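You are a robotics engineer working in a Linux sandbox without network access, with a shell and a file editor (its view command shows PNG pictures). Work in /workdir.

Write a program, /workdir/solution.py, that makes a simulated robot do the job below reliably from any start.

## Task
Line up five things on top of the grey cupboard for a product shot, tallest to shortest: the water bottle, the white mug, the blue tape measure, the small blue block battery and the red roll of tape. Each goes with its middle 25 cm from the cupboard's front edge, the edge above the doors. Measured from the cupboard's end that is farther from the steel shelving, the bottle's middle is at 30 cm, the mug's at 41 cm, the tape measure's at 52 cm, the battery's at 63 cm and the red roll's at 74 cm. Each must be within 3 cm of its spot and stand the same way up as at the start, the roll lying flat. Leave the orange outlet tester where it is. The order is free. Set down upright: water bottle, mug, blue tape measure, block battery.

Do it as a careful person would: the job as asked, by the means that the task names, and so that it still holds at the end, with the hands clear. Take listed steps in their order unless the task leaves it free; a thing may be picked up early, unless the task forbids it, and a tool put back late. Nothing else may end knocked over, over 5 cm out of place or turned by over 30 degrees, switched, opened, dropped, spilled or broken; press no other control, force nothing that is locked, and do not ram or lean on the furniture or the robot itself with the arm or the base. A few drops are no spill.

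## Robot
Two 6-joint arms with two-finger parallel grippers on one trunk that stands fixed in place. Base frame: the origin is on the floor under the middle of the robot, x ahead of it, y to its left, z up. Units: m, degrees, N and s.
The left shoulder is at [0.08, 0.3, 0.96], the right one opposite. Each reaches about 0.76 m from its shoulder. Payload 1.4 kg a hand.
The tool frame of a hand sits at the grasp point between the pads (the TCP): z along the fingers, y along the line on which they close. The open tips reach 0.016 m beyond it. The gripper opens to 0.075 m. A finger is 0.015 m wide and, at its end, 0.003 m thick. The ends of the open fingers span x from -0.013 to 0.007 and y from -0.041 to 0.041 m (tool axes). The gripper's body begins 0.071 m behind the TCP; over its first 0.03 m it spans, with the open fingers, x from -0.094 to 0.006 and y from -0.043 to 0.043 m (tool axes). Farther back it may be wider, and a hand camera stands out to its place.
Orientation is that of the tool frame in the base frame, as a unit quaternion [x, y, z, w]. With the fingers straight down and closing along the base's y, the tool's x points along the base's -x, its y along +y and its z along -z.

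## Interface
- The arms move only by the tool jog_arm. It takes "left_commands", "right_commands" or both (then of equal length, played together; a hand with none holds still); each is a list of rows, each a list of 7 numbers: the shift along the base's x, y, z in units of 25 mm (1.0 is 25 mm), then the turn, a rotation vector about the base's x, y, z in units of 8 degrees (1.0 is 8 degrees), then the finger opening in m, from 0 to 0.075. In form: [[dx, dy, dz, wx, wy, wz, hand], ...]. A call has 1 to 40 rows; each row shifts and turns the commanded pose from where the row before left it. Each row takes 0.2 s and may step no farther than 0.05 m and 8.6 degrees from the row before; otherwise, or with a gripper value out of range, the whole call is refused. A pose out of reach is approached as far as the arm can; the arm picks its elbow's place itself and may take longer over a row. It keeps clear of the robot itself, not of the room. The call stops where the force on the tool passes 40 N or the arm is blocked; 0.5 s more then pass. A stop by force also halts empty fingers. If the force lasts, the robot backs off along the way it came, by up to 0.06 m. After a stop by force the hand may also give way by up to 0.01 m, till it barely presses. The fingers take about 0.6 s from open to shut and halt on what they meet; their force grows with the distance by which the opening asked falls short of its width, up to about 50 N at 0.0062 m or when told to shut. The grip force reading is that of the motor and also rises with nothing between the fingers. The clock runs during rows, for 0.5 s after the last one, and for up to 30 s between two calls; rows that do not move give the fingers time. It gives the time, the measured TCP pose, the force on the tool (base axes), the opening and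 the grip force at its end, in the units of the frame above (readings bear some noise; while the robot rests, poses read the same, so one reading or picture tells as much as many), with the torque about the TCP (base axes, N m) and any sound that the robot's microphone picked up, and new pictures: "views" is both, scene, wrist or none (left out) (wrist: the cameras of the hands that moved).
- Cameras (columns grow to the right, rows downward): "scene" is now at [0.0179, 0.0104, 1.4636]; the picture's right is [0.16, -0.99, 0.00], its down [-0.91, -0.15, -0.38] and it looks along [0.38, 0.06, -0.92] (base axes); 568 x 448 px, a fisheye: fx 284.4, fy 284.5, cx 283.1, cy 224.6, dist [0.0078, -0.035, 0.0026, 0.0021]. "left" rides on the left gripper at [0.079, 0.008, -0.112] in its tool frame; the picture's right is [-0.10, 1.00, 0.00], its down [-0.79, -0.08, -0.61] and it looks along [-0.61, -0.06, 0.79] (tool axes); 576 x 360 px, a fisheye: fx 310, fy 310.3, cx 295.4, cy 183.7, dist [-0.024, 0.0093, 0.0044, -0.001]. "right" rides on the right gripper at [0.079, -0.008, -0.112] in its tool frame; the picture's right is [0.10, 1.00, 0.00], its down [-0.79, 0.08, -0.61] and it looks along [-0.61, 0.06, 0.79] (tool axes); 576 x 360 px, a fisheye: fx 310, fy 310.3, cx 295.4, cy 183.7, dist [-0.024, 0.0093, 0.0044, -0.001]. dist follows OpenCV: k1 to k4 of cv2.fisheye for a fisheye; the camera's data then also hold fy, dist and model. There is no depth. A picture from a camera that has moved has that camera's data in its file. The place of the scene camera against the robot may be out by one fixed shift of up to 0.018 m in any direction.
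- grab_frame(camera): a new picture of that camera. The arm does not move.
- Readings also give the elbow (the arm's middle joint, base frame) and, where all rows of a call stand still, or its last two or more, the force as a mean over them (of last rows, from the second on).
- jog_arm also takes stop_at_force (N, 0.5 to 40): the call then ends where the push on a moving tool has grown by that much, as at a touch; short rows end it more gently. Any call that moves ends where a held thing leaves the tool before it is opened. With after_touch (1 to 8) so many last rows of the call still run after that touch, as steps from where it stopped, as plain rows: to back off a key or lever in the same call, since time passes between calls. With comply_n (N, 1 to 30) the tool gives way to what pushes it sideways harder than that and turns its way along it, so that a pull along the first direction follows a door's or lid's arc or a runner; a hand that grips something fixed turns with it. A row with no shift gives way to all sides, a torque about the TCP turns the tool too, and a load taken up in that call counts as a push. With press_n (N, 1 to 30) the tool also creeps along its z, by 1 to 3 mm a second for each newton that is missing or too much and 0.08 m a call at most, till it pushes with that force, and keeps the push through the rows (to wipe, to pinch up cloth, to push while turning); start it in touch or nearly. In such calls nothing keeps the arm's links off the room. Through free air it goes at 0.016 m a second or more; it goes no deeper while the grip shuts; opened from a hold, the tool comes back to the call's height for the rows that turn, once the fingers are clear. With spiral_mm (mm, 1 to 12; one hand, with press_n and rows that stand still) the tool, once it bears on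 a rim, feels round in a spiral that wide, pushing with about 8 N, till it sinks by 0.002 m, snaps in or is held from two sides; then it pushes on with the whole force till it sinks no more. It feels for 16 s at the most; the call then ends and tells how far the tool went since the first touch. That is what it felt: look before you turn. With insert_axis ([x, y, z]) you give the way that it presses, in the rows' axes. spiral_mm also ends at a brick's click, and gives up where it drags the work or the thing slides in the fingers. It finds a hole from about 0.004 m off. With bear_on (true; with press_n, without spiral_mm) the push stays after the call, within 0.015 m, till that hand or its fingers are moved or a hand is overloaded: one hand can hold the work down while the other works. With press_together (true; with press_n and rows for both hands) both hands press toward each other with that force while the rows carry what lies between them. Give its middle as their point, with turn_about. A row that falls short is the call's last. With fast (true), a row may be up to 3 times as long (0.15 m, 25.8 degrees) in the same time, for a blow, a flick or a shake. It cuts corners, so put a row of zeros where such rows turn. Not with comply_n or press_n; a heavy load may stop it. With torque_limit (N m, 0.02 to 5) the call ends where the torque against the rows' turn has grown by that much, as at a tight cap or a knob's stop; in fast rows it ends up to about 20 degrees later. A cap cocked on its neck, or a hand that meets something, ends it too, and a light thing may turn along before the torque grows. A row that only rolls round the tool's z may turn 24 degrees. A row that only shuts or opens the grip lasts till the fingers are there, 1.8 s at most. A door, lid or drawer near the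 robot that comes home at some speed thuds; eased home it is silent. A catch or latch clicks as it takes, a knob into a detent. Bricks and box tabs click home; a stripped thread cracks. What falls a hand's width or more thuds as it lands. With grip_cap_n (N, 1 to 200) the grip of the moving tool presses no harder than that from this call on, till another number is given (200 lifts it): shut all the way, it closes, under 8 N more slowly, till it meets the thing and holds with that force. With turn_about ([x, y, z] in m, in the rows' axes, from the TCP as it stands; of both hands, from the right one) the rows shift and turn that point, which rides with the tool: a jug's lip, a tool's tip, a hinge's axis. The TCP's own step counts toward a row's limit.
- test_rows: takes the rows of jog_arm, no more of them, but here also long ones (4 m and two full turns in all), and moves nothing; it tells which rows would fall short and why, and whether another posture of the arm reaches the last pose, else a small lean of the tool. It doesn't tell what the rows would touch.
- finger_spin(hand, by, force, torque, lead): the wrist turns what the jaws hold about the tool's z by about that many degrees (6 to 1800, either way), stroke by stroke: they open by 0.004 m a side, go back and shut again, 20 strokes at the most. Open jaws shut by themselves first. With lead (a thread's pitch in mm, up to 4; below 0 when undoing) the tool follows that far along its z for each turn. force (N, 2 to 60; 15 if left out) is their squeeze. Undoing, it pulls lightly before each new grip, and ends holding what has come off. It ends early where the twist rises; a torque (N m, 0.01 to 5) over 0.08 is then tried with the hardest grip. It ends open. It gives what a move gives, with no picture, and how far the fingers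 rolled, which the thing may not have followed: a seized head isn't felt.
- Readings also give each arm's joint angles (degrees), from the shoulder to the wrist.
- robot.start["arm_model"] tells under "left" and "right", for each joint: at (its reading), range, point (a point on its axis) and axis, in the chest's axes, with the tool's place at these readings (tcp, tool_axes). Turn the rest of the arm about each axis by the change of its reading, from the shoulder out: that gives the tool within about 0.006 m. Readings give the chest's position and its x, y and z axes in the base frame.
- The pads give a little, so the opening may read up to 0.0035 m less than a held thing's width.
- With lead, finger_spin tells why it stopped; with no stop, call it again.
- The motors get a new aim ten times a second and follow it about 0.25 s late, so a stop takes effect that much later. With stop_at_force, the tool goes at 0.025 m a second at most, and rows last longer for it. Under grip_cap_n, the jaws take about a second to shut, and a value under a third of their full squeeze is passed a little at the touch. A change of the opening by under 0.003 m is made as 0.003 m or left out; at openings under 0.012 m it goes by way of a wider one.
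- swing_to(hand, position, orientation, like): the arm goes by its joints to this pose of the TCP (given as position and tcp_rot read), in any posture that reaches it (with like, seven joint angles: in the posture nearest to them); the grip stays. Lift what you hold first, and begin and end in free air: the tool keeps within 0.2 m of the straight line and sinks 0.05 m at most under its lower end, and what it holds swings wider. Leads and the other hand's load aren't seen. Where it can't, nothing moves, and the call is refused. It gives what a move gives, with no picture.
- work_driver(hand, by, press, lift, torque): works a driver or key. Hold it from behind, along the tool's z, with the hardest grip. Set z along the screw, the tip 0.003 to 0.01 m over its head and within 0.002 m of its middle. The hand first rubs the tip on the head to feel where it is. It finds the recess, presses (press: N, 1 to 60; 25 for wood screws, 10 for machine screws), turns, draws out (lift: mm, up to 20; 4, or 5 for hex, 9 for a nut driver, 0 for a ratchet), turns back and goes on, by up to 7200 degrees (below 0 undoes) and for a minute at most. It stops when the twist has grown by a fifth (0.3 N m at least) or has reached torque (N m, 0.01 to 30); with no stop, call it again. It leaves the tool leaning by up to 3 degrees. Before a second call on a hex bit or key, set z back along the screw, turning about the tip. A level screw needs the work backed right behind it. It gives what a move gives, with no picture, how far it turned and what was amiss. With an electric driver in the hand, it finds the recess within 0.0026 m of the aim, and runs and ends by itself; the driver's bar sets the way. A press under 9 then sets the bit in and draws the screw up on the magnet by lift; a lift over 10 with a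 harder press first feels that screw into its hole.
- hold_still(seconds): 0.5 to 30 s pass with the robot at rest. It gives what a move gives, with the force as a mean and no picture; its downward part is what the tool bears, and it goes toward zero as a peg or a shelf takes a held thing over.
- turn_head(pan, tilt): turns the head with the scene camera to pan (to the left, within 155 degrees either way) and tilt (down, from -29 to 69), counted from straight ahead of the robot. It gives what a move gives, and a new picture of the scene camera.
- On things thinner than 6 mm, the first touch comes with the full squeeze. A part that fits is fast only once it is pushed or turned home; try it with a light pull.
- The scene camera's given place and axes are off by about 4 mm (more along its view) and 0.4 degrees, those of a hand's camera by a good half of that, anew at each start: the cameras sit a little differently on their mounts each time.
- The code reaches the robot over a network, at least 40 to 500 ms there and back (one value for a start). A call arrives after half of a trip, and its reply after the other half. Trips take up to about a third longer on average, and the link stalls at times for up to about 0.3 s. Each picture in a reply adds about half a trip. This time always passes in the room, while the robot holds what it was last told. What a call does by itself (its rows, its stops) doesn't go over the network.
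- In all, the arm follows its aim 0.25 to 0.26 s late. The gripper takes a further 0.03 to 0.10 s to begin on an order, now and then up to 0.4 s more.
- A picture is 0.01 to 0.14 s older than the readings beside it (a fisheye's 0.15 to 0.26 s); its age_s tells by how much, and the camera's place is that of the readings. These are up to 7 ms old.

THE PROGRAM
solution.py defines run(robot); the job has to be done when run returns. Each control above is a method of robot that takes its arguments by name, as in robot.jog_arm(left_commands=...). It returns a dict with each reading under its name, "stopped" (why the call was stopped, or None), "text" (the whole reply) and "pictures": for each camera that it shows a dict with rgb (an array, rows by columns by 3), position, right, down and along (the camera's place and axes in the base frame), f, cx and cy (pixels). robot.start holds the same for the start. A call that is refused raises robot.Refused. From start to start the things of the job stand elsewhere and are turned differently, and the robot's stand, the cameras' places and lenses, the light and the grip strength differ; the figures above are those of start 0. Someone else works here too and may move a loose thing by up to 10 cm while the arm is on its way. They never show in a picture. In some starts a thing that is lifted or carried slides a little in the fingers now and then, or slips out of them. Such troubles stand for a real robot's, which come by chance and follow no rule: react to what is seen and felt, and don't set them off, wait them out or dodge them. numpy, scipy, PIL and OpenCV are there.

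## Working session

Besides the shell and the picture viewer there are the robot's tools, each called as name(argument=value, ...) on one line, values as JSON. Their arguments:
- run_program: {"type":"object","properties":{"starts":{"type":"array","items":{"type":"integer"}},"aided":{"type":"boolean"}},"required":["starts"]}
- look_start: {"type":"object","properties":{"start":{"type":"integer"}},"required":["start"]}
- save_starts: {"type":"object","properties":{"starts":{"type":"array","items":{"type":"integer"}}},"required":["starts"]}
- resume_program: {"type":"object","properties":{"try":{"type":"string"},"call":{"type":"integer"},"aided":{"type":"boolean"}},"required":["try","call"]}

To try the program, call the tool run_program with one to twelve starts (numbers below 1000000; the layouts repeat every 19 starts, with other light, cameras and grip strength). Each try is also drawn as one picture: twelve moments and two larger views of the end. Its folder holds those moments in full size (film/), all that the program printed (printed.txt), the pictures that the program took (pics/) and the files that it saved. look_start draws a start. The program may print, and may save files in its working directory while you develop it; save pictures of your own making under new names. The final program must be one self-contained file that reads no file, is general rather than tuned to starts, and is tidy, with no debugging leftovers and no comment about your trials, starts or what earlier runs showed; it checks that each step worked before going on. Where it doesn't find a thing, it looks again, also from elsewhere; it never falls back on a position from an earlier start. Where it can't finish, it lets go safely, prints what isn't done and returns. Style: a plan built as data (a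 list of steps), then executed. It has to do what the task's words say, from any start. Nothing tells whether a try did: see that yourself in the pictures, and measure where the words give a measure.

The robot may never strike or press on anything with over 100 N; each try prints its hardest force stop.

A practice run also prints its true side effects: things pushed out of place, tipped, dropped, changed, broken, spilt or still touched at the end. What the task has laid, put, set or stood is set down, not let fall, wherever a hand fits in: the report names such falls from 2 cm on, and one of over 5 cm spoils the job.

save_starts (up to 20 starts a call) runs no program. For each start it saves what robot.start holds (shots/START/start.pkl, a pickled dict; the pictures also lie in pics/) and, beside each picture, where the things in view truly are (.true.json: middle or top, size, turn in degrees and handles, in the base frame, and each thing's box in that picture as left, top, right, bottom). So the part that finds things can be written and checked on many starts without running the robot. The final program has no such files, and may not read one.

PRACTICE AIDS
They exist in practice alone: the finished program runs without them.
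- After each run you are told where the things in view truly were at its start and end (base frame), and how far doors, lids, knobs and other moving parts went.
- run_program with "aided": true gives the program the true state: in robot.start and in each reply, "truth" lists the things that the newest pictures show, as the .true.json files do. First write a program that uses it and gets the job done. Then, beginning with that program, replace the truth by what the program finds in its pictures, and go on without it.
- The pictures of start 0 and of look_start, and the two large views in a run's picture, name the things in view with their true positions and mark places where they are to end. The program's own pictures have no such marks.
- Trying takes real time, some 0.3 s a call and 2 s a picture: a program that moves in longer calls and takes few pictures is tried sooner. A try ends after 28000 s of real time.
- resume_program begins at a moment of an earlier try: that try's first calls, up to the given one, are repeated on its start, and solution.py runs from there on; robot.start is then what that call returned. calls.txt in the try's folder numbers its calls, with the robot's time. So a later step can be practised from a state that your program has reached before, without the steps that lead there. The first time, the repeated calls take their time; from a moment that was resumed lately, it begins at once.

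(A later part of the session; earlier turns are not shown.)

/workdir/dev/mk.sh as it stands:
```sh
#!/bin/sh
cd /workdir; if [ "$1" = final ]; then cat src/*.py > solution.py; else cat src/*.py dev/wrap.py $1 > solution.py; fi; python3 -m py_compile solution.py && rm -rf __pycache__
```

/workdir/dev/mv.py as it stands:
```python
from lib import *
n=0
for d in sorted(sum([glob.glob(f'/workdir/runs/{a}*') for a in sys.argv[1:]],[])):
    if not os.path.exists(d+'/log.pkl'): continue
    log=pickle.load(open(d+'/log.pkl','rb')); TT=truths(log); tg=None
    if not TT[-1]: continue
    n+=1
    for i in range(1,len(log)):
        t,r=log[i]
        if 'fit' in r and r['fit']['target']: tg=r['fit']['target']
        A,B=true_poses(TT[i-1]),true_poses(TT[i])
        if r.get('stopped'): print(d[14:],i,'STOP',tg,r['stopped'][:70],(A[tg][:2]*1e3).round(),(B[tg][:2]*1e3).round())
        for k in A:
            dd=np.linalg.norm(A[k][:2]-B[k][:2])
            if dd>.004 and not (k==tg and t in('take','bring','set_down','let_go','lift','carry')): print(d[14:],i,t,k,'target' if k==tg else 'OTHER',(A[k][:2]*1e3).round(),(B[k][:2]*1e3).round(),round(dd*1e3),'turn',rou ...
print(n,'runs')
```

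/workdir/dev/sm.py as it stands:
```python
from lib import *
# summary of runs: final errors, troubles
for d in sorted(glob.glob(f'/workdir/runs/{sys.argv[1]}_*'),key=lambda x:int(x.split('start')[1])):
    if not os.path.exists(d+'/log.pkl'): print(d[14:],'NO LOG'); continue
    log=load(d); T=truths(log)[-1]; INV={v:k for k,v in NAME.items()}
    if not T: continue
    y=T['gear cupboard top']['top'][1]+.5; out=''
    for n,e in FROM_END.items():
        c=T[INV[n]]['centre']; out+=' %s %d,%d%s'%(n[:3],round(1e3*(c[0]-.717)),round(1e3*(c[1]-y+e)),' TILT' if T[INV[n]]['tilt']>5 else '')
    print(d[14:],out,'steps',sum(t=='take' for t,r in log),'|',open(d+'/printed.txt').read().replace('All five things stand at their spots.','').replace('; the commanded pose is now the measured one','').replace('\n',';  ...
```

```bash
cd /workdir && cat src/70_job.py; cat dev/wrap.py
```

```text
# ---------------------------------------------------------------- doing the job

HEAD_TURNS = [(0, 45), (-25, 55), (12, 35)]         # pan from the cupboard's middle, and tilt; degrees
MOVED = 0.012                   # a thing that is farther than this from where a step expects it spoils the step
TURNED = 27 * DEG               # and so does one that is turned by more than this
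MOST_STEPS, MOST_TOUCH_UPS = 7, 3     # for any one thing; and for one that is within the tolerance already


def lookouts(side):
    """Stances before the cupboard from which a hand's camera has its top in view."""
    s = SIDES[side]
    return [np.array([x, y * s, z, yaw * s * DEG, pitch * DEG])
            for x, y, z, yaw, pitch in [(0.35, 0.27, 1.05, -15, 60), (0.37, 0.14, 1.02, -35, 48), (0.37, 0.42, 1.0, -12, 48)]]


class Job:
    def __init__(self, robot):
        self.robot = robot
        self.arms = {side: Arm(robot, side) for side in SIDES}
        self.poses = {}                 # the map: (x, y, yaw) of the cupboard and of each thing
        self.head_error = np.zeros(6)
        self.head_pan = 0.0
        self.grip = None                # the stance in which the fingers closed on what they hold
        self.steps_spent = dict.fromkeys(FROM_END, 0)

    # -- looking

    def scene_view(self, reply):
        """The head camera's picture, placed by the cupboard, with the arms blanked out."""
        view = View(reply['pictures']['scene'])
        for side, arm in self.arms.items():
            tool, joints = arm.tool(), forward(side, arm.joints())[1]
            corners = block((-1, 1), (-1, 1), (-1, 1))
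            bodies = [tool(ball[:3] + (ball[3] + 0.005) * corners) for ball in hand_balls(arm.width())]
            bodies += [tool(finger) for finger in fingers(arm.width())]
            bodies += [np.r_[a + 0.05 * corners, b + 0.05 * corners] for a, b in zip(joints[1:4], joints[2:5])]
            for body in bodies:
                view.paint(view.blind, body, 1, 2)
        if self.poses:
            view.camera = view.camera.moved(self.head_error)
            view.fit({'cupboard': self.poses['cupboard']}, {}, view.camera, np.diag(np.r_[[0.002] * 3, [0.2 * DEG] * 3] ** 2))
        return view

    def turn_head(self, pan, tilt):
        return self.robot.turn_head(pan=float(self.head_pan + pan), tilt=tilt)

    def find_cupboard(self):
        for pan, tilt in HEAD_TURNS:
            view = self.scene_view(self.turn_head(pan, tilt))
            given = view.camera
            pose = view.find_cupboard()
            if pose is not None:
                self.poses, self.head_error = {'cupboard': pose}, given.twist_to(view.camera)
                self.head_pan = np.arctan2(pose[1], pose[0] + DEPTH) / DEG
                return
        raise Trouble('the cupboard was not found')

    def map_things(self, view, seen):
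        """Add the things that this view shows to those seen so far; first where they were, then anywhere."""
        for name in [n for n in KINDS if n in self.poses and n not in seen]:
            poses = view.refine(name, {**self.poses, **seen}, spin=0.05)
            share, match = view.agreement(poses)[name]
            if share > 0.25 and match > MATCH + 0.1:
                seen[name] = poses[name]
        for name in [n for n in KINDS if n not in seen]:
            pose = view.find(name, seen)
            if pose is not None:
                seen[name] = pose

    def survey(self):
        """Make the map anew, with the arms at rest.  What the head doesn't see is sought from the hands."""
        seen = {'cupboard': self.poses['cupboard']}
        for pan, tilt in HEAD_TURNS:
            view = self.scene_view(self.turn_head(pan, tilt))
            self.map_things(view, seen)
            if set(KINDS) <= set(seen):
                break
        for arm in self.arms.values():
            if not set(KINDS) <= set(seen):
                for stance in lookouts(arm.side):
                    arm.follow([stance], speed=0.2, views='wrist')
                    self.map_things(self.place_hand(arm, seen)[0], seen)
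                arm.follow([rest_stance(arm.side)], speed=0.2)
        self.poses = seen
        self.check_handle(view.handle_votes(seen))

    def check_handle(self, votes):
        """Turn the mug on the map if the votes are clearly for its handle pointing elsewhere."""
        if 'mug' in self.poses:
            x, y, yaw = self.poses['mug']
            if votes.max() > 0.2 + np.interp(yaw, HANDLE_YAWS, votes, period=2 * np.pi):
                self.poses['mug'] = np.array([x, y, HANDLE_YAWS[votes.argmax()]])

    def place_hand(self, arm, poses, target=None):
        """Fit the hand's newest picture to a map, and learn from it where the hand is.

        Returns the view and the poses as they best fit it.
        """
        view, mount = hand_view(arm.reply, arm.side)
        expected, spread, slopes = arm.calibration.expect(arm.joints(), mount)
        view.camera = expected
        if len(view.visible(poses).points) < 10:
            return view, poses
        view.align(poses, 1.5 * spread)
        freedom = {n: (0.004, 0.004, 0.3) if n == target else (0.002, 0.002, 0.1) for n in poses if n in KINDS}
        fitted, spread_after = view.fit(poses, freedom, expected, spread, (7, 5, 3, 2, 2))
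        shares, matches = np.transpose(list(view.agreement(fitted).values()))
        twist = expected.twist_to(view.camera)
        if shares @ matches > MATCH * shares.sum() and twist @ np.linalg.solve(spread, twist) < 50:
            arm.calibration.learn(slopes, spread, twist, spread_after)
            return view, fitted
        view.camera = expected
        return view, poses

    def calibrate(self):
        votes = 0
        for arm in self.arms.values():
            for stance in lookouts(arm.side):
                arm.follow([stance], speed=0.2, views='wrist')
                view, poses = self.place_hand(arm, self.poses)
                votes = votes + view.handle_votes(poses)
            arm.follow([rest_stance(arm.side)], speed=0.2)
        self.check_handle(votes)

    def sight(self, arm, step):
        """Check from the hand and from the head that all stands as mapped.

        Returns how far the step's stances have to shift to suit the thing.
        """
        view, poses = self.place_hand(arm, self.poses, step.name)
        poses = view.try_turns(step.name, poses)
        from_hand = view.agreement(poses)
        share, match = from_hand[step.name]
        shift = poses[step.name][:2] - step.start[:2]
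        if share > 0.15 and match < MATCH or np.linalg.norm(shift) > MOVED:
            raise Trouble(f'the {step.name} is not where it was')
        for name, (share, match) in [*from_hand.items(), *self.scene_view(arm.reply).agreement(self.poses).items()]:
            if name in KINDS and share > 0.7 and match < 0.25:
                raise Trouble(f'the {name} is not where it was')
        self.poses[step.name], period = poses[step.name], KINDS[step.name].period
        if period and abs(wrap(poses[step.name][2] - step.start[2], period)) > TURNED:
            raise Trouble(f'the {step.name} is turned another way')
        return np.r_[shift, 0, 0, 0]

    # -- handling

    def approach(self, arm, step):
        arm.follow(step.reach[1:], speed=0.2, opening=opening_for(step.name, step.width), views='both')
        shift = self.sight(arm, step)
        arm.follow([step.way_in[1] + shift], speed=0.06, views='both')
        shift = self.sight(arm, step)
        arm.follow(step.way_in[1:] + shift, speed=0.04, views='both')
        arm.aim = step.way_in[-1] + self.sight(arm, step)
        arm.settle(0.003, tries=2)
        if arm.miss() > 0.008:
            raise Trouble(f'the hand did not get to the {step.name}')

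    def check_grip(self, arm, step):
        widths = KINDS[step.name].grasp.widths
        if not 0.7 * min(widths) - 0.002 < arm.width() < max(widths) + 0.009:
            raise Trouble(f'the {step.name} is not in the fingers')

    def take(self, arm, step):
        arm.work_fingers([*np.linspace(arm.opening, step.width, 6)[1:], 0, 0, 0])
        self.check_grip(arm, step)
        self.grip = arm.aim = arm.stance()

    def bring(self, arm, step):
        """Carry the thing over, at the height and pitch at which it was gripped."""
        grasp = KINDS[step.name].grasp
        path = step.carry + (self.grip - step.carry[0]) * [0, 0, 1, 0, 1]
        path[:2] += self.grip - path[0]
        centre = arm.tool().inverse()(standing(self.poses[step.name])([0, 0, min(grasp.height, 0.1)]))
        arm.convey(path, Load(grasp.weight, centre))
        self.check_grip(arm, step)

    def set_down(self, arm, step):
        """Lower what the hand holds, if anything, until the hand is sent down to where it gripped, or sinks no more."""
        if self.grip is None or arm.shut_on_nothing():
            return
        height = np.inf
        while arm.aim[2] > self.grip[2] and self.grip[2] + 0.003 < arm.stance()[2] < height - 0.002:
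            height = arm.stance()[2]
            arm.play([(arm.aim - [0, 0, min(height - self.grip[2], 0.008), 0, 0], 3, 0)])
        arm.relax()

    def let_go(self, arm, step):
        """Enter the thing on the map where the hand has left it, and open the fingers if they hold it."""
        if self.grip is not None:
            then, now, pose = self.grip[[0, 1, 3]], arm.stance()[[0, 1, 3]], self.poses[step.name]
            place = (standing(now) @ standing(then).inverse() @ standing(pose)).pos
            self.poses[step.name], self.grip = np.r_[place[:2], pose[2] + now[2] - then[2]], None
        wide = opening_for(step.name, max(step.width, arm.width()))
        if arm.opening < step.width + 0.005 and not arm.shut_on_nothing():
            arm.work_fingers([*np.linspace(min(arm.width(), wide), wide, 5), wide, wide])

    def withdraw(self, arm, step):
        """Take the empty hand back to rest.  One that has lost its thing rises first: that may stand anywhere near."""
        arm.aim = arm.stance()
        if arm.shut_on_nothing():
            arm.follow([arm.aim + [-0.015, 0, 0.035, 0, 0]], speed=0.05)
            arm.aim = arm.stance()
        if np.linalg.norm(arm.aim[:3] - step.way_out[0, :3]) < 0.02:
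            way_out = step.way_out
        else:
            way_out = np.vstack(StepPlanner(step.name, self.poses, arm).access(arm.aim, self.poses[step.name], step.width)[1:])[::-1]
        close = len(way_out) - len(step.reach)
        arm.follow(way_out[1:close] + (arm.aim - way_out[0]) * [1, 1, 0, 0, 0], speed=0.05)
        arm.follow(way_out[close + 1:], speed=0.2, opening=WIDEST)

    def attempt(self, step, *phases):
        """Go through phases of a step until one of them meets trouble; tells whether none did."""
        try:
            for phase in phases:
                phase(self.arms[step.side], step)
            return True
        except Trouble as trouble:
            print(trouble)
            return False

    def carry_out(self, step):
        """Do one step, and bring the empty hand back to rest come what may; tells whether it went as planned."""
        self.steps_spent[step.name] += 1
        went_well = self.attempt(step, self.approach, self.take, self.bring)
        if not went_well:
            self.arms[step.side].failed_grips.append(step.way_in[-1])
        any(self.attempt(step, self.set_down) for _ in range(3))
        if not any(self.attempt(step, self.let_go, self.withdraw) for _ in range(3)):
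            raise Trouble(f'the {step.side} hand cannot get clear')
        return went_well

    # -- the whole job

    def unplaced(self):
        return [n for n in FROM_END if n not in self.poses or off_spot(n, self.poses) > TOLERANCE]

    def plan(self):
        names = [n for n in FROM_END if n in self.poses and self.steps_spent[n] < (
            MOST_STEPS if off_spot(n, self.poses) > TOLERANCE - 0.006 else MOST_TOUCH_UPS)]
        return make_plan(self.poses, names, self.arms.values())

    def work(self):
        for arm in self.arms.values():
            arm.follow([arm.aim + [-0.04, 0, 0.09, 0, -10 * DEG], rest_stance(arm.side)], speed=0.15)
        self.find_cupboard()
        self.survey()
        self.calibrate()
        self.survey()
        plan = self.plan()
        while plan:
            step = plan.pop(0)
            expected = {**self.poses, step.name: step.end}
            went_well = self.carry_out(step)
            self.survey()
            if not (plan and went_well and set(expected) == set(self.poses) and all(
                    np.linalg.norm(self.poses[n][:2] - expected[n][:2]) < 0.006 for n in expected)):
                plan = self.plan()


def run(robot):
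    job = Job(robot)
    try:
        job.work()
    except (Trouble, robot.Refused) as trouble:
        print(trouble)
    left = job.unplaced()
    print('Not done: ' + ', '.join(left) if left else 'All five things stand at their spots.')


# ---- development logging
import pickle, sys, time, traceback
np.set_printoptions(precision=4, suppress=True, linewidth=200)
_LOG = []
def _note(*a):
    with open('notes.txt', 'a') as f: print(*a, file=f)
def _pack(r):
    r = dict(r)
    if r.get('pictures'):
        r['pictures'] = {k: {**p, 'rgb': cv2.imencode('.png', np.ascontiguousarray(p['rgb']))[1]} for k, p in r['pictures'].items()}
    return r
def _where():
    return '/'.join(f.name for f in traceback.extract_stack() if hasattr(Job, f.name) and f.name not in ('work', 'carry_out', 'attempt', '__init__'))
class _Spy:
    def __init__(s, r): s.r, s.start, s.Refused = r, r.start, r.Refused; _LOG.append(('start', _pack(r.start)))
    def __getattr__(s, name):
        def call(**k):
            r = getattr(s.r, name)(**k); _LOG.append((_where(), {**_pack(r), 'args': k}))
            if r.get('stopped'): _note('STOP', len(_LOG) - 1, r['stopped'])
            return r
        return call
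_U = np.array([1e3] * 3 + [1 / DEG] * 2)
def _hook(cls, name, after):
    f = getattr(cls, name)
    def g(self, *a, **k):
        try:
            out = f(self, *a, **k)
        except Trouble as t:
            if cls is Job and name in ('approach', 'take', 'bring', 'set_down', 'let_go', 'withdraw'): _note('TROUBLE', len(_LOG) - 1, name, t)
            raise
        after(self, out, *a, **k); return out
    setattr(cls, name, g)
def _sent(arm, out, *a, **k):
    _LOG[-1][1]['dev'] = dict(side=arm.side, aim=arm.aim.copy(), stance=arm.stance(), command=(arm.command.pos, arm.command.rot), heading=arm.heading.copy(), cal=arm.calibration.state.copy(), cov=arm.calibration.cov.copy(), lag=arm.lag.state.copy())
    _note(' ', len(_LOG) - 1, _LOG[-1][0], arm.side[0], 't%.0f' % arm.reply['clock'], 'aim', (arm.aim * _U).round().astype(int), 'err', ((arm.stance() - arm.aim) * _U).round(1), 'w%.1f' % (arm.width() * 1e3), 'F', np.round(arm.reply[arm.side + '_ft_force']).astype(int), 'sl%.0f' % (1e3 * inverse(arm.side, tool_reading(arm.reply, arm.side))[1]))
_hook(Arm, 'send', _sent)
_hook(Calibration, 'learn', lambda c, o, sl, sp, tw, af: _note('    learn', (tw * ([1e3] * 3 + [1 / DEG] * 3)).round(1), 'chi %.0f' % (tw @ np.linalg.solve(sp, tw))))
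def _placed(j, out, arm, poses, target=None):
    _LOG[-1][1]['fit'] = dict(before={n: p.copy() for n, p in poses.items()}, poses=out[1], camera=(out[0].camera.pos, out[0].camera.rot), target=target)
    _note('    hand', 'REJECTED' if out[1] is poses else '', ' '.join('%s %.1f/%.2f' % (n[:3], *a) for n, a in out[0].agreement(out[1]).items() if a[0] > 0), ((out[1][target] - poses[target]) * [1e3, 1e3, 1 / DEG]).round(1) if target else '')
_hook(Job, 'place_hand', _placed)
def _surveyed(j, o):
    _LOG[-1][1]['map'] = dict(j.poses); _LOG[-1][1]['head'] = j.head_error
    _note('MAP', len(_LOG) - 1, ' '.join('%s %d,%d,%d' % (n[:3], *(p * [1e3, 1e3, 1 / DEG]).round()) for n, p in j.poses.items()))
_hook(Job, 'survey', _surveyed)
_hook(Job, 'plan', lambda j, plan: _note('PLAN', ' | '.join('%s %s %.1f y%.0f>%.0f p%.0f%s%s' % (s.name[:3], s.side[0], s.cost, s.carry[0, 3] / DEG, s.carry[-1, 3] / DEG, s.carry[0, 4] / DEG, ' D' if len(s.carry) > 4 else '', ' TMP' if np.linalg.norm(s.end[:2] - spot_of(s.name, j.poses['cupboard'])) > .03 else '') for s in plan)))
for _n in ('approach', 'take', 'bring', 'set_down', 'let_go', 'withdraw'): _hook(Job, _n, lambda *a, **k: None)
_run = run
def run(robot):
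    try: _run(_Spy(robot))
    finally: _note('MEM', __import__('resource').getrusage(0).ru_maxrss // 1024); pickle.dump(_LOG, open('log.pkl', 'wb'))
```

```bash
cd /workdir && sh dev/mk.sh && wc -l solution.py && free -m && df -h /workdir | tail -1
```

```text
1415 solution.py
               total        used        free      shared  buff/cache   available
Mem:            3984         359        3350          13         503        3624
Swap:              0           0           0
/dev/vda        252G  3.9G   78G   5% /
```

run_program(starts=[4,5,12,14,28,37,38,39,40,41], aided=true)

```text
start 4: the program ran to its end; ended at 209 s after 63 calls; force stops 0; side effects: none; picture: runs/017_start4/film.png
truly, at the start (base frame, m): water bottle middle [0.662, 0.091, 0.986], turned -107.0 degrees; gear cupboard top top [0.683, -0.2, 0.88], turned -90.0 degrees; mug middle [0.692, -0.156, 0.927], turned 0.0 degrees; tape measure middle [0.629, -0.384, 0.913], turned 0.0 degrees; block battery middle [0.553, -0.428, 0.904], turned 82.0 degrees; insulating tape middle [0.583, -0.19, 0.889], turned 8.0 degrees; outlet tester middle [0.56, 0.184, 0.894], turned 0.0 degrees; right gear cupboard door middle [0.457, -0.449, 0.68], turned to 0.0 degrees (shut 0.0, open 108.0); left gear cupboard door middle [0.457, 0.049, 0.68], turned to 0.0 degrees (shut 0.0, open 108.0); lid middle [0.662, 0.091, 1.09], turned -107.0 degrees
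truly, at the end (base frame, m): water bottle middle [0.718, 0.003, 0.986], turned -107.0 degrees; gear cupboard top top [0.683, -0.2, 0.88], turned -90.0 degrees; mug middle [0.726, -0.116, 0.927], turned -2.0 degrees; tape measure middle [0.714, -0.222, 0.913], turned 17.0 degrees; block battery middle [0.718, -0.33, 0.904], turned 68.0 degrees; insulating tape middle [0.717, -0.442, 0.889], turned -12.0 degrees; right gear cupboard door middle [0.457, -0.449, 0.68], turned to 0.0 degrees (shut 0.0, open 108.0); outlet tester middle [0.56, 0.184, 0.894], turned 0.0 degrees
truly, parts that move: right gear cupboard door turns from 0 (shut) to 108 (open) degrees: 0 at the start, 0 to 0 on the way, 0 at the end; left gear cupboard door turns from 0 (shut) to 108 (open) degrees: 0 at the start, 0 to 0 on the way, 0 at the end
All five things stand at their spots.

start 5: the program ran to its end; ended at 250 s after 75 calls; force stops 0; side effects: none; picture: runs/017_start5/film.png
truly, at the start (base frame, m): water bottle middle [0.658, 0.081, 0.986], turned 76.0 degrees; gear cupboard top top [0.683, -0.2, 0.88], turned -90.0 degrees; mug middle [0.665, -0.189, 0.927], turned 0.0 degrees; tape measure middle [0.665, -0.348, 0.913], turned 0.0 degrees; block battery middle [0.496, -0.425, 0.904], turned 167.0 degrees; insulating tape middle [0.534, -0.261, 0.889], turned -84.0 degrees; outlet tester middle [0.56, 0.184, 0.894], turned 0.0 degrees; right gear cupboard door middle [0.457, -0.449, 0.68], turned to 0.0 degrees (shut 0.0, open 108.0); left gear cupboard door middle [0.457, 0.049, 0.68], turned to 0.0 degrees (shut 0.0, open 108.0); lid middle [0.658, 0.081, 1.09], turned 76.0 degrees
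truly, at the end (base frame, m): water bottle middle [0.717, 0.0, 0.986], turned 77.0 degrees; gear cupboard top top [0.683, -0.2, 0.88], turned -90.0 degrees; mug middle [0.724, -0.119, 0.927], turned 6.0 degrees; tape measure middle [0.718, -0.222, 0.913], turned 40.0 degrees; block battery middle [0.72, -0.337, 0.904], turned -171.0 degrees; insulating tape middle [0.715, -0.444, 0.889], turned -84.0 degrees; right gear cupboard door middle [0.457, -0.449, 0.68], turned to 0.0 degrees (shut 0.0, open 108.0); outlet tester middle [0.56, 0.184, 0.894], turned 0.0 degrees
truly, parts that move: right gear cupboard door turns from 0 (shut) to 108 (open) degrees: 0 at the start, 0 to 0 on the way, 0 at the end; left gear cupboard door turns from 0 (shut) to 108 (open) degrees: 0 at the start, 0 to 0 on the way, 0 at the end
the right arm: stopped in row 18 (right hand): the held thing left the tool; the commanded pose is now the measured one
All five things stand at their spots.

start 12: the program ran to its end; ended at 207 s after 65 calls; force stops 0; side effects: none; picture: runs/017_start12/film.png
truly, at the start (base frame, m): water bottle middle [0.578, 0.015, 0.986], turned -62.0 degrees; gear cupboard top top [0.683, -0.15, 0.88], turned -90.0 degrees; mug middle [0.572, -0.086, 0.927], turned 0.0 degrees; tape measure middle [0.65, -0.331, 0.913], turned 0.0 degrees; block battery middle [0.541, -0.475, 0.904], turned 49.0 degrees; insulating tape middle [0.539, -0.194, 0.889], turned -26.0 degrees; outlet tester middle [0.56, 0.234, 0.894], turned 0.0 degrees; right gear cupboard door middle [0.457, -0.399, 0.68], turned to 0.0 degrees (shut 0.0, open 108.0); left gear cupboard door middle [0.457, 0.099, 0.68], turned to 0.0 degrees (shut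 0.0, open 108.0); lid middle [0.578, 0.015, 1.09], turned -62.0 degrees
truly, at the end (base frame, m): water bottle middle [0.716, 0.05, 0.986], turned -51.0 degrees; gear cupboard top top [0.683, -0.15, 0.88], turned -90.0 degrees; mug middle [0.722, -0.059, 0.927], turned 9.0 degrees; tape measure middle [0.714, -0.169, 0.913], turned 39.0 degrees; block battery middle [0.716, -0.281, 0.904], turned 100.0 degrees; insulating tape middle [0.718, -0.388, 0.889], turned -37.0 degrees; outlet tester middle [0.56, 0.234, 0.894], turned 0.0 degrees; right gear cupboard door middle [0.457, -0.399, 0.68], turned to 0.0 degrees (shut 0.0, open 108.0)
truly, parts that move: right gear cupboard door turns from 0 (shut) to 108 (open) degrees: 0 at the start, 0 to 0 on the way, 0 at the end; left gear cupboard door turns from 0 (shut) to 108 (open) degrees: 0 at the start, 0 to 0 on the way, 0 at the end
All five things stand at their spots.

start 14: the program ran to its end; ended at 249 s after 76 calls; force stops 0; side effects: none; picture: runs/017_start14/film.png
truly, at the start (base frame, m): water bottle middle [0.623, 0.056, 0.986], turned 23.0 degrees; gear cupboard top top [0.683, -0.2, 0.88], turned -90.0 degrees; mug middle [0.613, -0.156, 0.927], turned 0.0 degrees; tape measure middle [0.533, -0.34, 0.913], turned 0.0 degrees; block battery middle [0.547, -0.507, 0.904], turned 139.0 degrees; insulating tape middle [0.571, -0.254, 0.889], turned -90.0 degrees; outlet tester middle [0.56, 0.184, 0.894], turned 0.0 degrees; right gear cupboard door middle [0.457, -0.449, 0.68], turned to 0.0 degrees (shut 0.0, open 108.0); left gear cupboard door middle [0.457, 0.049, 0.68], turned to 0.0 degrees (shut 0.0, open 108.0); lid middle [0.623, 0.056, 1.09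], turned 23.0 degrees
truly, at the end (base frame, m): water bottle middle [0.719, -0.004, 0.986], turned 23.0 degrees; gear cupboard top top [0.683, -0.2, 0.88], turned -90.0 degrees; mug middle [0.724, -0.099, 0.927], turned 33.0 degrees; tape measure middle [0.701, -0.222, 0.913], turned 9.0 degrees; block battery middle [0.71, -0.328, 0.904], turned -173.0 degrees; insulating tape middle [0.702, -0.439, 0.889], turned -100.0 degrees; right gear cupboard door middle [0.457, -0.449, 0.68], turned to 0.0 degrees (shut 0.0, open 108.0); outlet tester middle [0.56, 0.184, 0.894], turned 0.0 degrees
truly, parts that move: right gear cupboard door turns from 0 (shut) to 108 (open) degrees: 0 at the start, 0 to 0 on the way, 0 at the end; left gear cupboard door turns from 0 (shut) to 108 (open) degrees: 0 at the start, 0 to 0 on the way, 0 at the end
the mug is not where it was
the right arm: stopped in row 9 (right hand): the held thing left the tool; the commanded pose is now the measured one
All five things stand at their spots.

start 28: the program ran to its end; ended at 284 s after 82 calls; force stops 0; side effects: none; picture: runs/017_start28/film.png
truly, at the start (base frame, m): water bottle middle [0.513, -0.095, 0.986], turned 140.0 degrees; gear cupboard top top [0.683, -0.2, 0.88], turned -90.0 degrees; mug middle [0.63, -0.128, 0.927], turned 0.0 degrees; tape measure middle [0.539, -0.434, 0.913], turned 0.0 degrees; block battery middle [0.482, -0.487, 0.904], turned 108.0 degrees; insulating tape middle [0.63, -0.244, 0.889], turned -10.0 degrees; outlet tester middle [0.56, 0.184, 0.894], turned 0.0 degrees; right gear cupboard door middle [0.457, -0.449, 0.68], turned to 0.0 degrees (shut 0.0, open 108.0); lid middle [0.513, -0.095,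 1.09], turned 140.0 degrees; left gear cupboard door middle [0.457, 0.049, 0.68], turned to 0.0 degrees (shut 0.0, open 108.0)
truly, at the end (base frame, m): water bottle middle [0.716, -0.001, 0.986], turned 149.0 degrees; gear cupboard top top [0.683, -0.2, 0.88], turned -90.0 degrees; mug middle [0.729, -0.12, 0.927], turned -23.0 degrees; tape measure middle [0.712, -0.223, 0.913], turned -1.0 degrees; block battery middle [0.718, -0.333, 0.904], turned 90.0 degrees; insulating tape middle [0.708, -0.441, 0.889], turned -28.0 degrees; right gear cupboard door middle [0.457, -0.449, 0.68], turned to 0.0 degrees (shut 0.0, open 108.0); outlet tester middle [0.56, 0.184, 0.894], turned 0.0 degrees
truly, parts that move: right gear cupboard door turns from 0 (shut) to 108 (open) degrees: 0 at the start, 0 to 0 on the way, 0 at the end; left gear cupboard door turns from 0 (shut) to 108 (open) degrees: 0 at the start, 0 to 0 on the way, 0 at the end
the right arm: stopped in row 13 (right hand): the held thing left the tool; the commanded pose is now the measured one
the right arm: stopped in row 20 (right hand): the held thing left the tool; the commanded pose is now the measured one
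All five things stand at their spots.

start 37: the program ran to its end; ended at 224 s after 63 calls; force stops 0; side effects: none; picture: runs/017_start37/film.png
truly, at the start (base frame, m): water bottle middle [0.64, 0.084, 0.986], turned -128.0 degrees; gear cupboard top top [0.683, -0.2, 0.88], turned -90.0 degrees; mug middle [0.603, -0.109, 0.927], turned 0.0 degrees; tape measure middle [0.555, -0.382, 0.913], turned 0.0 degrees; block battery middle [0.64, -0.479, 0.904], turned 16.0 degrees; insulating tape middle [0.522, -0.218, 0.889], turned 152.0 degrees; outlet tester middle [0.56, 0.184, 0.894], turned 0.0 degrees; right gear cupboard door middle [0.457, -0.449, 0.68], turned to 0.0 degrees (shut 0.0, open 108.0); left gear cupboard door middle [0.457, 0.049, 0.68], turned to 0.0 degrees (shut 0.0, open 108.0); lid middle [0.64, 0.084, 1.09], turned -128.0 degrees
truly, at the end (base frame, m): water bottle middle [0.718, -0.003, 0.986], turned -137.0 degrees; gear cupboard top top [0.683, -0.2, 0.88], turned -90.0 degrees; mug middle [0.724, -0.113, 0.927], turned 7.0 degrees; tape measure middle [0.719, -0.222, 0.913], turned 30.0 degrees; block battery middle [0.716, -0.333, 0.904], turned 0.0 degrees; insulating tape middle [0.717, -0.441, 0.889], turned 141.0 degrees; right gear cupboard door middle [0.457, -0.449, 0.68], turned to 0.0 degrees (shut 0.0, open 108.0); outlet tester middle [0.56, 0.184, 0.894], turned 0.0 degrees
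truly, parts that move: right gear cupboard door turns from 0 (shut) to 108 (open) degrees: 0 at the start, 0 to 0 on the way, 0 at the end; left gear cupboard door turns from 0 (shut) to 108 (open) degrees: 0 at the start, 0 to 0 on the way, 0 at the end
All five things stand at their spots.

start 38: the program ran to its end; ended at 215 s after 63 calls; force stops 0; side effects: none; picture: runs/017_start38/film.png
truly, at the start (base frame, m): water bottle middle [0.499, -0.047, 0.986], turned -160.0 degrees; gear cupboard top top [0.683, -0.2, 0.88], turned -90.0 degrees; mug middle [0.569, -0.141, 0.927], turned 0.0 degrees; tape measure middle [0.586, -0.414, 0.913], turned 0.0 degrees; block battery middle [0.505, -0.449, 0.904], turned 43.0 degrees; insulating tape middle [0.518, -0.252, 0.889], turned -7.0 degrees; outlet tester middle [0.56, 0.184, 0.894], turned 0.0 degrees; right gear cupboard door middle [0.457, -0.449, 0.68], turned to 0.0 degrees (shut 0.0, open 108.0); left gear cupboard door middle [0.457, 0.049, 0.68], turned to 0.0 degrees (shut 0.0, open 108.0); lid middle [0.499, -0.047, 1.09], turned -160.0 degrees
truly, at the end (base frame, m): water bottle middle [0.713, 0.001, 0.986], turned 180.0 degrees; gear cupboard top top [0.683, -0.2, 0.88], turned -90.0 degrees; mug middle [0.722, -0.11, 0.927], turned 8.0 degrees; tape measure middle [0.712, -0.217, 0.913], turned 28.0 degrees; block battery middle [0.721, -0.33, 0.904], turned 89.0 degrees; insulating tape middle [0.718, -0.44, 0.889], turned -18.0 degrees; right gear cupboard door middle [0.457, -0.449, 0.68], turned to 0.0 degrees (shut 0.0, open 108.0); outlet tester middle [0.56, 0.184, 0.894], turned 0.0 degrees
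truly, parts that move: right gear cupboard door turns from 0 (shut) to 108 (open) degrees: 0 at the start, 0 to 0 on the way, 0 at the end; left gear cupboard door turns from 0 (shut) to 108 (open) degrees: 0 at the start, 0 to 0 on the way, 0 at the end
All five things stand at their spots.

start 39: the program ran to its end; ended at 263 s after 82 calls; force stops 0; side effects: none; picture: runs/017_start39/film.png
truly, at the start (base frame, m): water bottle middle [0.57, 0.071, 0.986], turned -78.0 degrees; gear cupboard top top [0.683, -0.15, 0.88], turned -90.0 degrees; mug middle [0.556, -0.072, 0.927], turned 0.0 degrees; tape measure middle [0.591, -0.328, 0.913], turned 0.0 degrees; block battery middle [0.69, -0.445, 0.904], turned -35.0 degrees; insulating tape middle [0.492, -0.24, 0.889], turned -180.0 degrees; outlet tester middle [0.56, 0.234, 0.894], turned 0.0 degrees; right gear cupboard door middle [0.457, -0.399, 0.68], turned to 0.0 degrees (shut 0.0, open 108.0); left gear cupboard door middle [0.457, 0.099, 0.68], turned to 0.0 degrees (shut 0.0, open 108.0); lid middle [0.57, 0.071, 1.09], turned -78.0 degrees
truly, at the end (base frame, m): water bottle middle [0.715, 0.046, 0.986], turned -77.0 degrees; gear cupboard top top [0.683, -0.15, 0.88], turned -90.0 degrees; mug middle [0.712, -0.077, 0.927], turned -46.0 degrees; tape measure middle [0.71, -0.17, 0.913], turned 20.0 degrees; block battery middle [0.718, -0.281, 0.904], turned 10.0 degrees; insulating tape middle [0.717, -0.389, 0.889], turned 171.0 degrees; outlet tester middle [0.56, 0.234, 0.894], turned 0.0 degrees; right gear cupboard door middle [0.457, -0.399, 0.68], turned to 0.0 degrees (shut 0.0, open 108.0)
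truly, parts that move: right gear cupboard door turns from 0 (shut) to 108 (open) degrees: 0 at the start, 0 to 0 on the way, 0 at the end; left gear cupboard door turns from 0 (shut) to 108 (open) degrees: 0 at the start, 0 to 0 on the way, 0 at the end
the right arm: stopped in row 10 (right hand): the held thing left the tool; the commanded pose is now the measured one
the right arm: stopped in row 16 (right hand): the held thing left the tool; the commanded pose is now the measured one
All five things stand at their spots.

start 40: the program ran to its end; ended at 256 s after 77 calls; force stops 0; side effects: none; picture: runs/017_start40/film.png
truly, at the start (base frame, m): water bottle middle [0.586, 0.054, 0.986], turned 158.0 degrees; gear cupboard top top [0.683, -0.15, 0.88], turned -90.0 degrees; mug middle [0.616, -0.15, 0.927], turned 0.0 degrees; tape measure middle [0.656, -0.336, 0.913], turned 0.0 degrees; insulating tape middle [0.495, -0.215, 0.889], turned 91.0 degrees; outlet tester middle [0.56, 0.234, 0.894], turned 0.0 degrees; right gear cupboard door middle [0.457, -0.399, 0.68], turned to 0.0 degrees (shut 0.0, open 108.0); left gear cupboard door middle [0.457, 0.099, 0.68], turned to 0.0 degrees (shut 0.0, open 108.0); lid middle [0.586, 0.054, 1.09], turned 158.0 degrees
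truly, at the end (base frame, m): water bottle middle [0.716, 0.046, 0.986], turned 158.0 degrees; gear cupboard top top [0.683, -0.15, 0.88], turned -90.0 degrees; mug middle [0.724, -0.064, 0.927], turned 7.0 degrees; tape measure middle [0.722, -0.17, 0.913], turned 32.0 degrees; block battery middle [0.715, -0.282, 0.904], turned 98.0 degrees; insulating tape middle [0.716, -0.392, 0.889], turned 90.0 degrees; outlet tester middle [0.56, 0.234, 0.894], turned 0.0 degrees; right gear cupboard door middle [0.457, -0.399, 0.68], turned to 0.0 degrees (shut 0.0, open 108.0)
truly, parts that move: right gear cupboard door turns from 0 (shut) to 108 (open) degrees: 0 at the start, 0 to 0 on the way, 0 at the end; left gear cupboard door turns from 0 (shut) to 108 (open) degrees: 0 at the start, 0 to 0 on the way, 0 at the end
the right arm: stopped in row 17 (right hand): the held thing left the tool; the commanded pose is now the measured one
the red roll is not where it was
All five things stand at their spots.

start 41: the program ran to its end; ended at 236 s after 67 calls; force stops 0; side effects: none; picture: runs/017_start41/film.png
truly, at the start (base frame, m): water bottle middle [0.528, -0.067, 0.986], turned -42.0 degrees; gear cupboard top top [0.683, -0.2, 0.88], turned -90.0 degrees; mug middle [0.659, -0.108, 0.927], turned 0.0 degrees; tape measure middle [0.609, -0.415, 0.913], turned 0.0 degrees; block battery middle [0.691, -0.462, 0.904], turned 50.0 degrees; insulating tape middle [0.523, -0.201, 0.889], turned -49.0 degrees; outlet tester middle [0.56, 0.184, 0.894], turned 0.0 degrees; right gear cupboard door middle [0.457, -0.449, 0.68], turned to 0.0 degrees (shut 0.0, open 108.0); left gear cupboard door middle [0.457, 0.049,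 0.68], turned to 0.0 degrees (shut 0.0, open 108.0); lid middle [0.528, -0.067, 1.09], turned -42.0 degrees
truly, at the end (base frame, m): water bottle middle [0.715, -0.011, 0.986], turned -34.0 degrees; gear cupboard top top [0.683, -0.2, 0.88], turned -90.0 degrees; mug middle [0.724, -0.113, 0.927], turned -1.0 degrees; tape measure middle [0.717, -0.222, 0.913], turned 19.0 degrees; block battery middle [0.72, -0.329, 0.904], turned 90.0 degrees; insulating tape middle [0.711, -0.44, 0.889], turned -69.0 degrees; right gear cupboard door middle [0.457, -0.449, 0.68], turned to 0.0 degrees (shut 0.0, open 108.0); outlet tester middle [0.56, 0.184, 0.894], turned 0.0 degrees
truly, parts that move: right gear cupboard door turns from 0 (shut) to 108 (open) degrees: 0 at the start, 0 to 0 on the way, 0 at the end; left gear cupboard door turns from 0 (shut) to 108 (open) degrees: 0 at the start, 0 to 0 on the way, 0 at the end
the battery is turned another way
All five things stand at their spots.
```

```bash
cd /workdir && export OMP_NUM_THREADS=1 OPENBLAS_NUM_THREADS=1 && python3 dev/sm.py 017 2>&1 | tail -30; python3 dev/mv.py 017 2>&1 | cut -c1-200 | head -150
```

```text
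017_start4  wat 1,3 mug 9,-6 tap -3,-2 bat 1,0 red 0,-2 steps 5 | ; 
017_start5  wat 0,0 mug 7,-9 tap 1,-2 bat 3,-7 red -2,-4 steps 6 | the right arm: stopped in row 18 (right hand): the held thing left the tool; ; 
017_start12  wat -1,0 mug 5,1 tap -3,1 bat -1,-1 red 1,2 steps 5 | ; 
017_start14  wat 2,-4 mug 7,11 tap -16,-2 bat -7,2 red -15,1 steps 6 | the mug is not where it was; the right arm: stopped in row 9 (right hand): the held thing left the tool; ; 
017_start28  wat -1,-1 mug 12,-10 tap -5,-3 bat 1,-3 red -9,-1 steps 7 | the right arm: stopped in row 13 (right hand): the held thing left the tool; the right arm: stopped in row 20 (right hand): the held thing left the tool; ; 
017_start37  wat 1,-3 mug 7,-3 tap 2,-2 bat -1,-3 red 0,-1 steps 5 | ; 
017_start38  wat -4,1 mug 5,0 tap -5,3 bat 4,0 red 1,0 steps 5 | ; 
017_start39  wat -2,-4 mug -5,-17 tap -7,0 bat 1,-1 red 0,1 steps 7 | the right arm: stopped in row 10 (right hand): the held thing left the tool; the right arm: stopped in row 16 (right hand): the held thing left the tool; ; 
017_start40  wat -1,-4 mug 7,-4 tap 5,0 bat -2,-2 red -1,-2 steps 6 | the right arm: stopped in row 17 (right hand): the held thing left the tool; the red roll is not where it was; ; 
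017_start41  wat -2,-11 mug 7,-3 tap 0,-2 bat 3,1 red -6,0 steps 5 | the battery is turned another way; ; 
017_start14 24 approach mug target [ 594. -156.] [ 659. -174.] 67 turn 3
017_start14 32 STOP mug stopped in row 9 (right hand): the held thing left the tool; the comma [ 656. -174.] [ 655. -178.]
017_start28 28 STOP mug stopped in row 13 (right hand): the held thing left the tool; the comm [ 610. -129.] [ 631. -135.]
017_start28 58 STOP tape measure stopped in row 20 (right hand): the held thing left the tool; the comm [ 540. -436.] [ 604. -369.]
017_start39 28 STOP mug stopped in row 10 (right hand): the held thing left the tool; the comm [535. -74.] [540. -72.]
017_start39 37 STOP mug stopped in row 16 (right hand): the held thing left the tool; the comm [537. -73.] [577. -76.]
017_start40 38 STOP tape measure stopped in row 17 (right hand): the held thing left the tool; the comm [ 656. -336.] [ 665. -307.]
017_start40 64 approach red roll target [ 495. -215.] [ 553. -279.] 86 turn -1
017_start5 28 STOP mug stopped in row 18 (right hand): the held thing left the tool; the comm [ 645. -192.] [ 707. -157.]
10 runs
```

```bash
cd /workdir && sed -n 1,200p runs/017_start39/notes.txt | cut -c1-190 | sed -n 25,110p; cat dev/tr.py
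```

```text
PLAN wat l 0.2 y-20>-20 p5 | mug r 1.7 y10>10 p26 | tap r 1.6 y3>20 p33 | bat r 1.0 y-32>10 p36 | red r 1.2 y0>-10 p39
  14 approach l t45 aim [ 482  108 1088  -20    5] err [-2.7 -0.5 -2.6  0.3  0.3] w72.1 F [-3  1 -2] sl234
    learn [-0.1 -0.6  0.   0.1  0.1 -0.2] chi 1
    hand  cup 0.0/0.89 wat 0.6/0.82 tap 0.5/0.56 bat 0.3/0.68 mug 0.2/0.95 [-2.4  2.1  0. ]
  15 approach l t48 aim [ 532   91 1083  -20    5] err [-1.1  0.3 -0.9  0.2  0.2] w72.1 F [-3  1 -1] sl197
    learn [-0.2 -0.1  0.1  0.1  0.  -0. ] chi 0
    hand  wat 0.6/0.78 tap 0.2/0.50 mug 0.2/0.90 [-1.1  0.5  0. ]
  16 approach l t50 aim [ 573   76 1083  -20    5] err [-1.4 -0.8  1.6 -0.2 -0.3] w72.1 F [-4  1 -1] sl162
    learn [ 0.   0.1 -0.5  0.  -0.   0. ] chi 0
    hand  wat 0.5/0.65 bat 0.1/0.03 mug 0.1/0.95 [-0.2  0.3  0. ]
  17 take l t53 aim [ 573   77 1083  -20    5] err [ 0.1 -0.8 -0.  -0.1 -0.1] w30.3 F [-3  1  0] sl161
  18 bring l t61 aim [ 719   52 1081  -20    5] err [-0.8 -0.2  4.5 -0.3 -0.8] w30.3 F [0 0 3] sl36
  19 set_down l t62 aim [ 718   52 1085  -20    4] err [ 0.2 -0.2  1.   0.1 -0.3] w30.3 F [ 5 -2  2] sl36
  20 let_go l t65 aim [ 718   52 1085  -20    4] err [ 0.1 -0.7  0.7 -0.1 -0.3] w71.4 F [0 0 0] sl36
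  21 withdraw l t68 aim [ 624   85 1088  -20    5] err [ 0.1 -0.3  0.6 -0.1 -0.1] w71.4 F [ 5 -1  1] sl121
  22 withdraw l t74 aim [ 240  430 1050   32   45] err [ 0.3  1.  -0.2 -0.1 -0.5] w74.5 F [ 0 -2 -3] sl217
MAP 23 cup 474,-148,0 wat 720,47,0 red 499,-239,0 out 569,228,177 tap 596,-326,3 bat 697,-444,147 mug 545,-70,0
  24 approach r t79 aim [ 523 -110 1029   10   26] err [-2.1 -1.4  1.1  0.   0.1] w36.0 F [-4 -2 -1] sl153
    learn [-0.5  2.  -1.7  0.1  0.   0.3] chi 3
    hand  cup 0.3/0.84 wat 0.4/0.73 out 0.5/0.61 tap 0.3/0.71 mug 0.5/0.86 [-2.  -0.7  0. ]
  25 approach r t82 aim [ 547 -106  997   10   26] err [-1.  -0.4  0.8 -0.1  0.1] w36.0 F [-4 -2  0] sl151
    learn [ 0.2  0.5 -0.5 -0.   0.1  0.1] chi 1
    hand  cup 0.2/0.79 wat 0.2/0.80 out 0.2/0.78 tap 0.3/0.89 mug 0.6/0.83 [0.6 0.1 0. ]
  26 approach r t84 aim [ 552 -105  969   10   26] err [ 0.5 -0.1  1.1 -0.  -0.2] w36.0 F [0 0 3] sl161
    learn [ 0.2  0.2  0.5 -0.   0.1  0. ] chi 1
    hand  cup 0.2/0.56 tap 0.3/0.90 mug 0.7/0.79 [0.8 0.3 0. ]
  27 take r t87 aim [ 552 -105  969   10   26] err [ 0.2  0.4  1.5  0.4 -0.3] w8.2 F [0 0 3] sl162
STOP 28 stopped in row 10 (right hand): the held thing left the tool; the commanded pose is now the measured one
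TROUBLE 28 bring the right arm: stopped in row 10 (right hand): the held thing left the tool; the commanded pose is now the measured one
  29 withdraw r t92 aim [ 547 -100 1051   10   21] err [ 0.2  0.8  0.   0.2 -0.5] w0.0 F [ 0 -1 -2] sl143
  30 withdraw r t94 aim [ 518 -105 1111   11   20] err [0.7 0.7 0.5 0.1 0.1] w0.0 F [ 0  0 -3] sl124
  31 withdraw r t98 aim [ 240 -430 1050  -32   45] err [ 0.8 -2.8  0.2 -0.   0.2] w75.1 F [ 0  2 -3] sl212
MAP 32 cup 474,-148,0 wat 720,47,0 red 499,-239,0 out 569,228,177 tap 596,-326,3 bat 697,-444,147 mug 547,-71,0
PLAN mug r 1.7 y-10>10 p26 | tap r 1.7 y3>20 p33 | bat r 0.9 y-33>10 p36 | red r 1.2 y0>-10 p39
  33 approach r t105 aim [ 514 -101 1029  -10   26] err [-2.5 -0.8 -0.2 -0.   0.4] w36.0 F [-4 -2 -2] sl131
    learn [ 0.3  0.5 -0.1 -0.1 -0.   0.1] chi 1
    hand  cup 0.3/0.77 wat 0.9/0.78 tap 0.7/0.71 bat 0.1/0.56 mug 0.5/0.84 [-1.8  0.4  0. ]
  34 approach r t108 aim [ 537 -105  997  -10   26] err [-1.   0.4 -0.1 -0.   0.1] w36.0 F [-1  0  0] sl135
    learn [ 0.2 -0.1  1.1  0.1 -0.1  0.1] chi 2
    hand  cup 0.2/0.72 wat 0.9/0.82 tap 1.0/0.71 mug 0.6/0.77 [0.3 0.1 0. ]
  35 approach r t110 aim [ 542 -106  969  -10   26] err [ 0.5  0.7  2.  -0.  -0.2] w36.0 F [-1  1  1] sl145
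    learn [ 0.5 -0.4 -0.3 -0.   0.1  0.1] chi 1
    hand  cup 0.2/0.52 wat 0.3/0.86 red 0.3/0.81 tap 0.8/0.74 mug 0.7/0.74 [ 0.6 -0.1  0. ]
  36 take r t113 aim [ 542 -106  969  -10   26] err [ 1.   1.2  2.   0.5 -0.3] w8.8 F [-2 -1  1] sl145
STOP 37 stopped in row 16 (right hand): the held thing left the tool; the commanded pose is now the measured one
TROUBLE 37 bring the right arm: stopped in row 16 (right hand): the held thing left the tool; the commanded pose is now the measured one
  38 withdraw r t119 aim [ 602  -98 1046   -2   22] err [-0.9  2.5  2.3  0.3 -0.4] w0.0 F [ 1  0 -2] sl87
  39 withdraw r t122 aim [ 571  -94 1108   -2   22] err [ 0.7 -0.4 -1.5  0.2  0. ] w0.0 F [ 1 -1 -4] sl73
  40 withdraw r t126 aim [ 240 -430 1050  -32   45] err [ 1.4 -3.3 -1.4  0.2 -0.1] w74.5 F [ 0  0 -2] sl215
MAP 41 cup 474,-148,0 wat 720,47,0 red 499,-239,0 out 569,228,177 tap 597,-327,3 bat 697,-444,147 mug 585,-74,0
PLAN mug r 1.6 y10>10 p26 | tap r 1.6 y3>20 p33 | bat r 0.9 y-33>10 p36 | red r 1.1 y0>-10 p39
  42 approach r t134 aim [ 564 -114 1029   10   26] err [-1.4 -0.1 -1.2 -0.4  0.4] w36.4 F [-5 -2 -2] sl126
    learn [-0.6  0.2 -0.9  0.   0.1  0. ] chi 1
    hand  cup 0.3/0.80 wat 0.6/0.78 tap 0.1/0.83 mug 0.5/0.78 [-1.6 -0.1  0. ]
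  43 approach r t136 aim [ 588 -109  997   10   26] err [-0.2 -0.2  0.9 -0.2  0.3] w36.4 F [-5 -1 -1] sl120
    learn [-0.2  0.3 -0.9 -0.   0.1  0. ] chi 1
    hand  cup 0.2/0.76 wat 0.2/0.84 mug 0.6/0.83 [0.2 0.  0. ]
  44 approach r t138 aim [ 592 -109  969   10   26] err [1.5 0.1 1.2 0.2 0.1] w36.4 F [2 1 2] sl128
    learn [ 0.1  0.   1.4  0.1 -0.  -0. ] chi 1
    hand  cup 0.2/0.57 mug 0.6/0.76 [-0.6  0.2  0. ]
  45 approach r t140 aim [ 591 -108  969   10   26] err [ 0.6  0.7 -0.1  0.1 -0.4] w36.4 F [ 6  2 -1] sl131
  46 take r t143 aim [ 591 -108  969   10   26] err [ 0.4  1.7  2.2  0.1 -0.8] w8.5 F [2 0 0] sl132
  47 bring r t149 aim [714 -93 969  10  25] err [-1.4  0.5  6.9 -0.1 -0.5] w8.2 F [2 1 1] sl21
  48 set_down r t150 aim [713 -93 976  10  25] err [-0.6  0.4  0.1  0.1  0.3] w8.2 F [-5 -1 -2] sl21
  49 let_go r t153 aim [713 -93 976  10  25] err [-1.   0.7 -0.   0.1  0.3] w36.0 F [ 0  0 -1] sl21
  50 withdraw r t156 aim [ 682  -97 1029   10   26] err [-0.9  0.8 -2.1  0.1  0.3] w36.0 F [5 2 0] sl25
  51 withdraw r t162 aim [ 240 -430 1050  -32   45] err [ 2.4 -2.4 -2.2 -0.1 -0.1] w73.1 F [ 0  2 -3] sl216
MAP 52 cup 474,-148,0 wat 720,47,0 red 499,-239,0 out 569,228,177 tap 597,-327,3 bat 697,-444,148 mug 708,-62,0
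  53 approach r t167 aim [ 537 -330  976    3   33] err [ 0.5 -0.2  1.7 -0.  -0.5] w59.2 F [0 0 2] sl176
    learn [ 0.  -2.7 -0.9 -0.  -0.  -0.1] chi 3
    hand  cup 0.3/0.73 wat 0.9/0.85 red 0.5/0.84 tap 1.0/0.83 bat 1.0/0.78 mug 1.0/0.79 [-1.1  0.9 -6.5]
  54 approach r t170 aim [ 570 -327  946    3   33] err [0.8 0.6 1.5 0.4 0.1] w59.2 F [-4  0  0] sl159
    learn [ 0.3 -0.9 -0.7  0.   0.  -0.1] chi 1
    hand  cup 0.2/0.72 wat 0.9/0.88 red 0.4/0.79 tap 1.0/0.90 bat 1.0/0.83 mug 1.0/0.64 [ 0.3 -0.4 -1.1]
  55 approach r t173 aim [ 596 -326  926    3   33] err [ 0.5  0.   1.6 -0.1  0.1] w59.2 F [-5  0  0] sl145
    learn [ 0.5 -0.  -0.5  0.1  0.  -0. ] chi 1
    hand  cup 0.2/0.69 wat 0.7/0.87 red 0.2/0.71 tap 1.0/0.89 bat 1.0/0.83 mug 1.0/0.70 [ 0.5 -0.3 -1.3]
  56 take r t176 aim [ 596 -326  926    3   33] err [ 3.   0.4  3.1 -0.2 -0.5] w31.6 F [-4  0  0] sl145
  57 bring r t184 aim [ 720 -169  927   20   32] err [-0.5  1.8  4.5  0.4  0. ] w31.6 F [-5 -1 -1] sl17
  58 set_down r t185 aim [ 719 -167  932   20   33] err [ 0.  -0.4  0.2  0.1  0.1] w31.6 F [-7 -1 -1] sl17
  59 let_go r t187 aim [ 719 -167  932   20   33] err [ 0.6 -0.6  6.4 -0.  -0.3] w59.8 F [0 0 1] sl15
  60 withdraw r t190 aim [ 664 -188  976   20   33] err [ 1.9 -0.2  3.9 -0.2 -0.7] w59.8 F [6 1 1] sl54
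  61 withdraw r t196 aim [ 240 -430 1050  -32   45] err [ 1.3 -0.3 -3.7  0.1  0.4] w74.8 F [ 1  1 -2] sl216
MAP 62 cup 474,-148,0 wat 720,47,0 red 499,-239,0 out 569,229,177 tap 718,-172,14 bat 697,-444,148 mug 708,-63,0
  63 approach r t202 aim [ 644 -410  961  -33   36] err [ 1.3  0.  11.7  0.1 -0.8] w46.2 F [1 0 3] sl55
    learn [ 0.2  0.2 -1.2  0.1  0.1  0. ] chi 1
from lib import *
log=load(sys.argv[1]); T=truths(log); last={}
for i,((t,r),tt) in enumerate(zip(log,T)):
    P=true_poses(tt)
    for n,p in P.items():
        if n in last and (np.linalg.norm(p[:2]-last[n][:2])>.004 or abs(wrap(p[2]-last[n][2]))>.1): print(i,t,n,(last[n]*[1e3,1e3,1/DEG]).round(),'->',(p*[1e3,1e3,1/DEG]).round()); last[n]=p
        last.setdefault(n,p)
```

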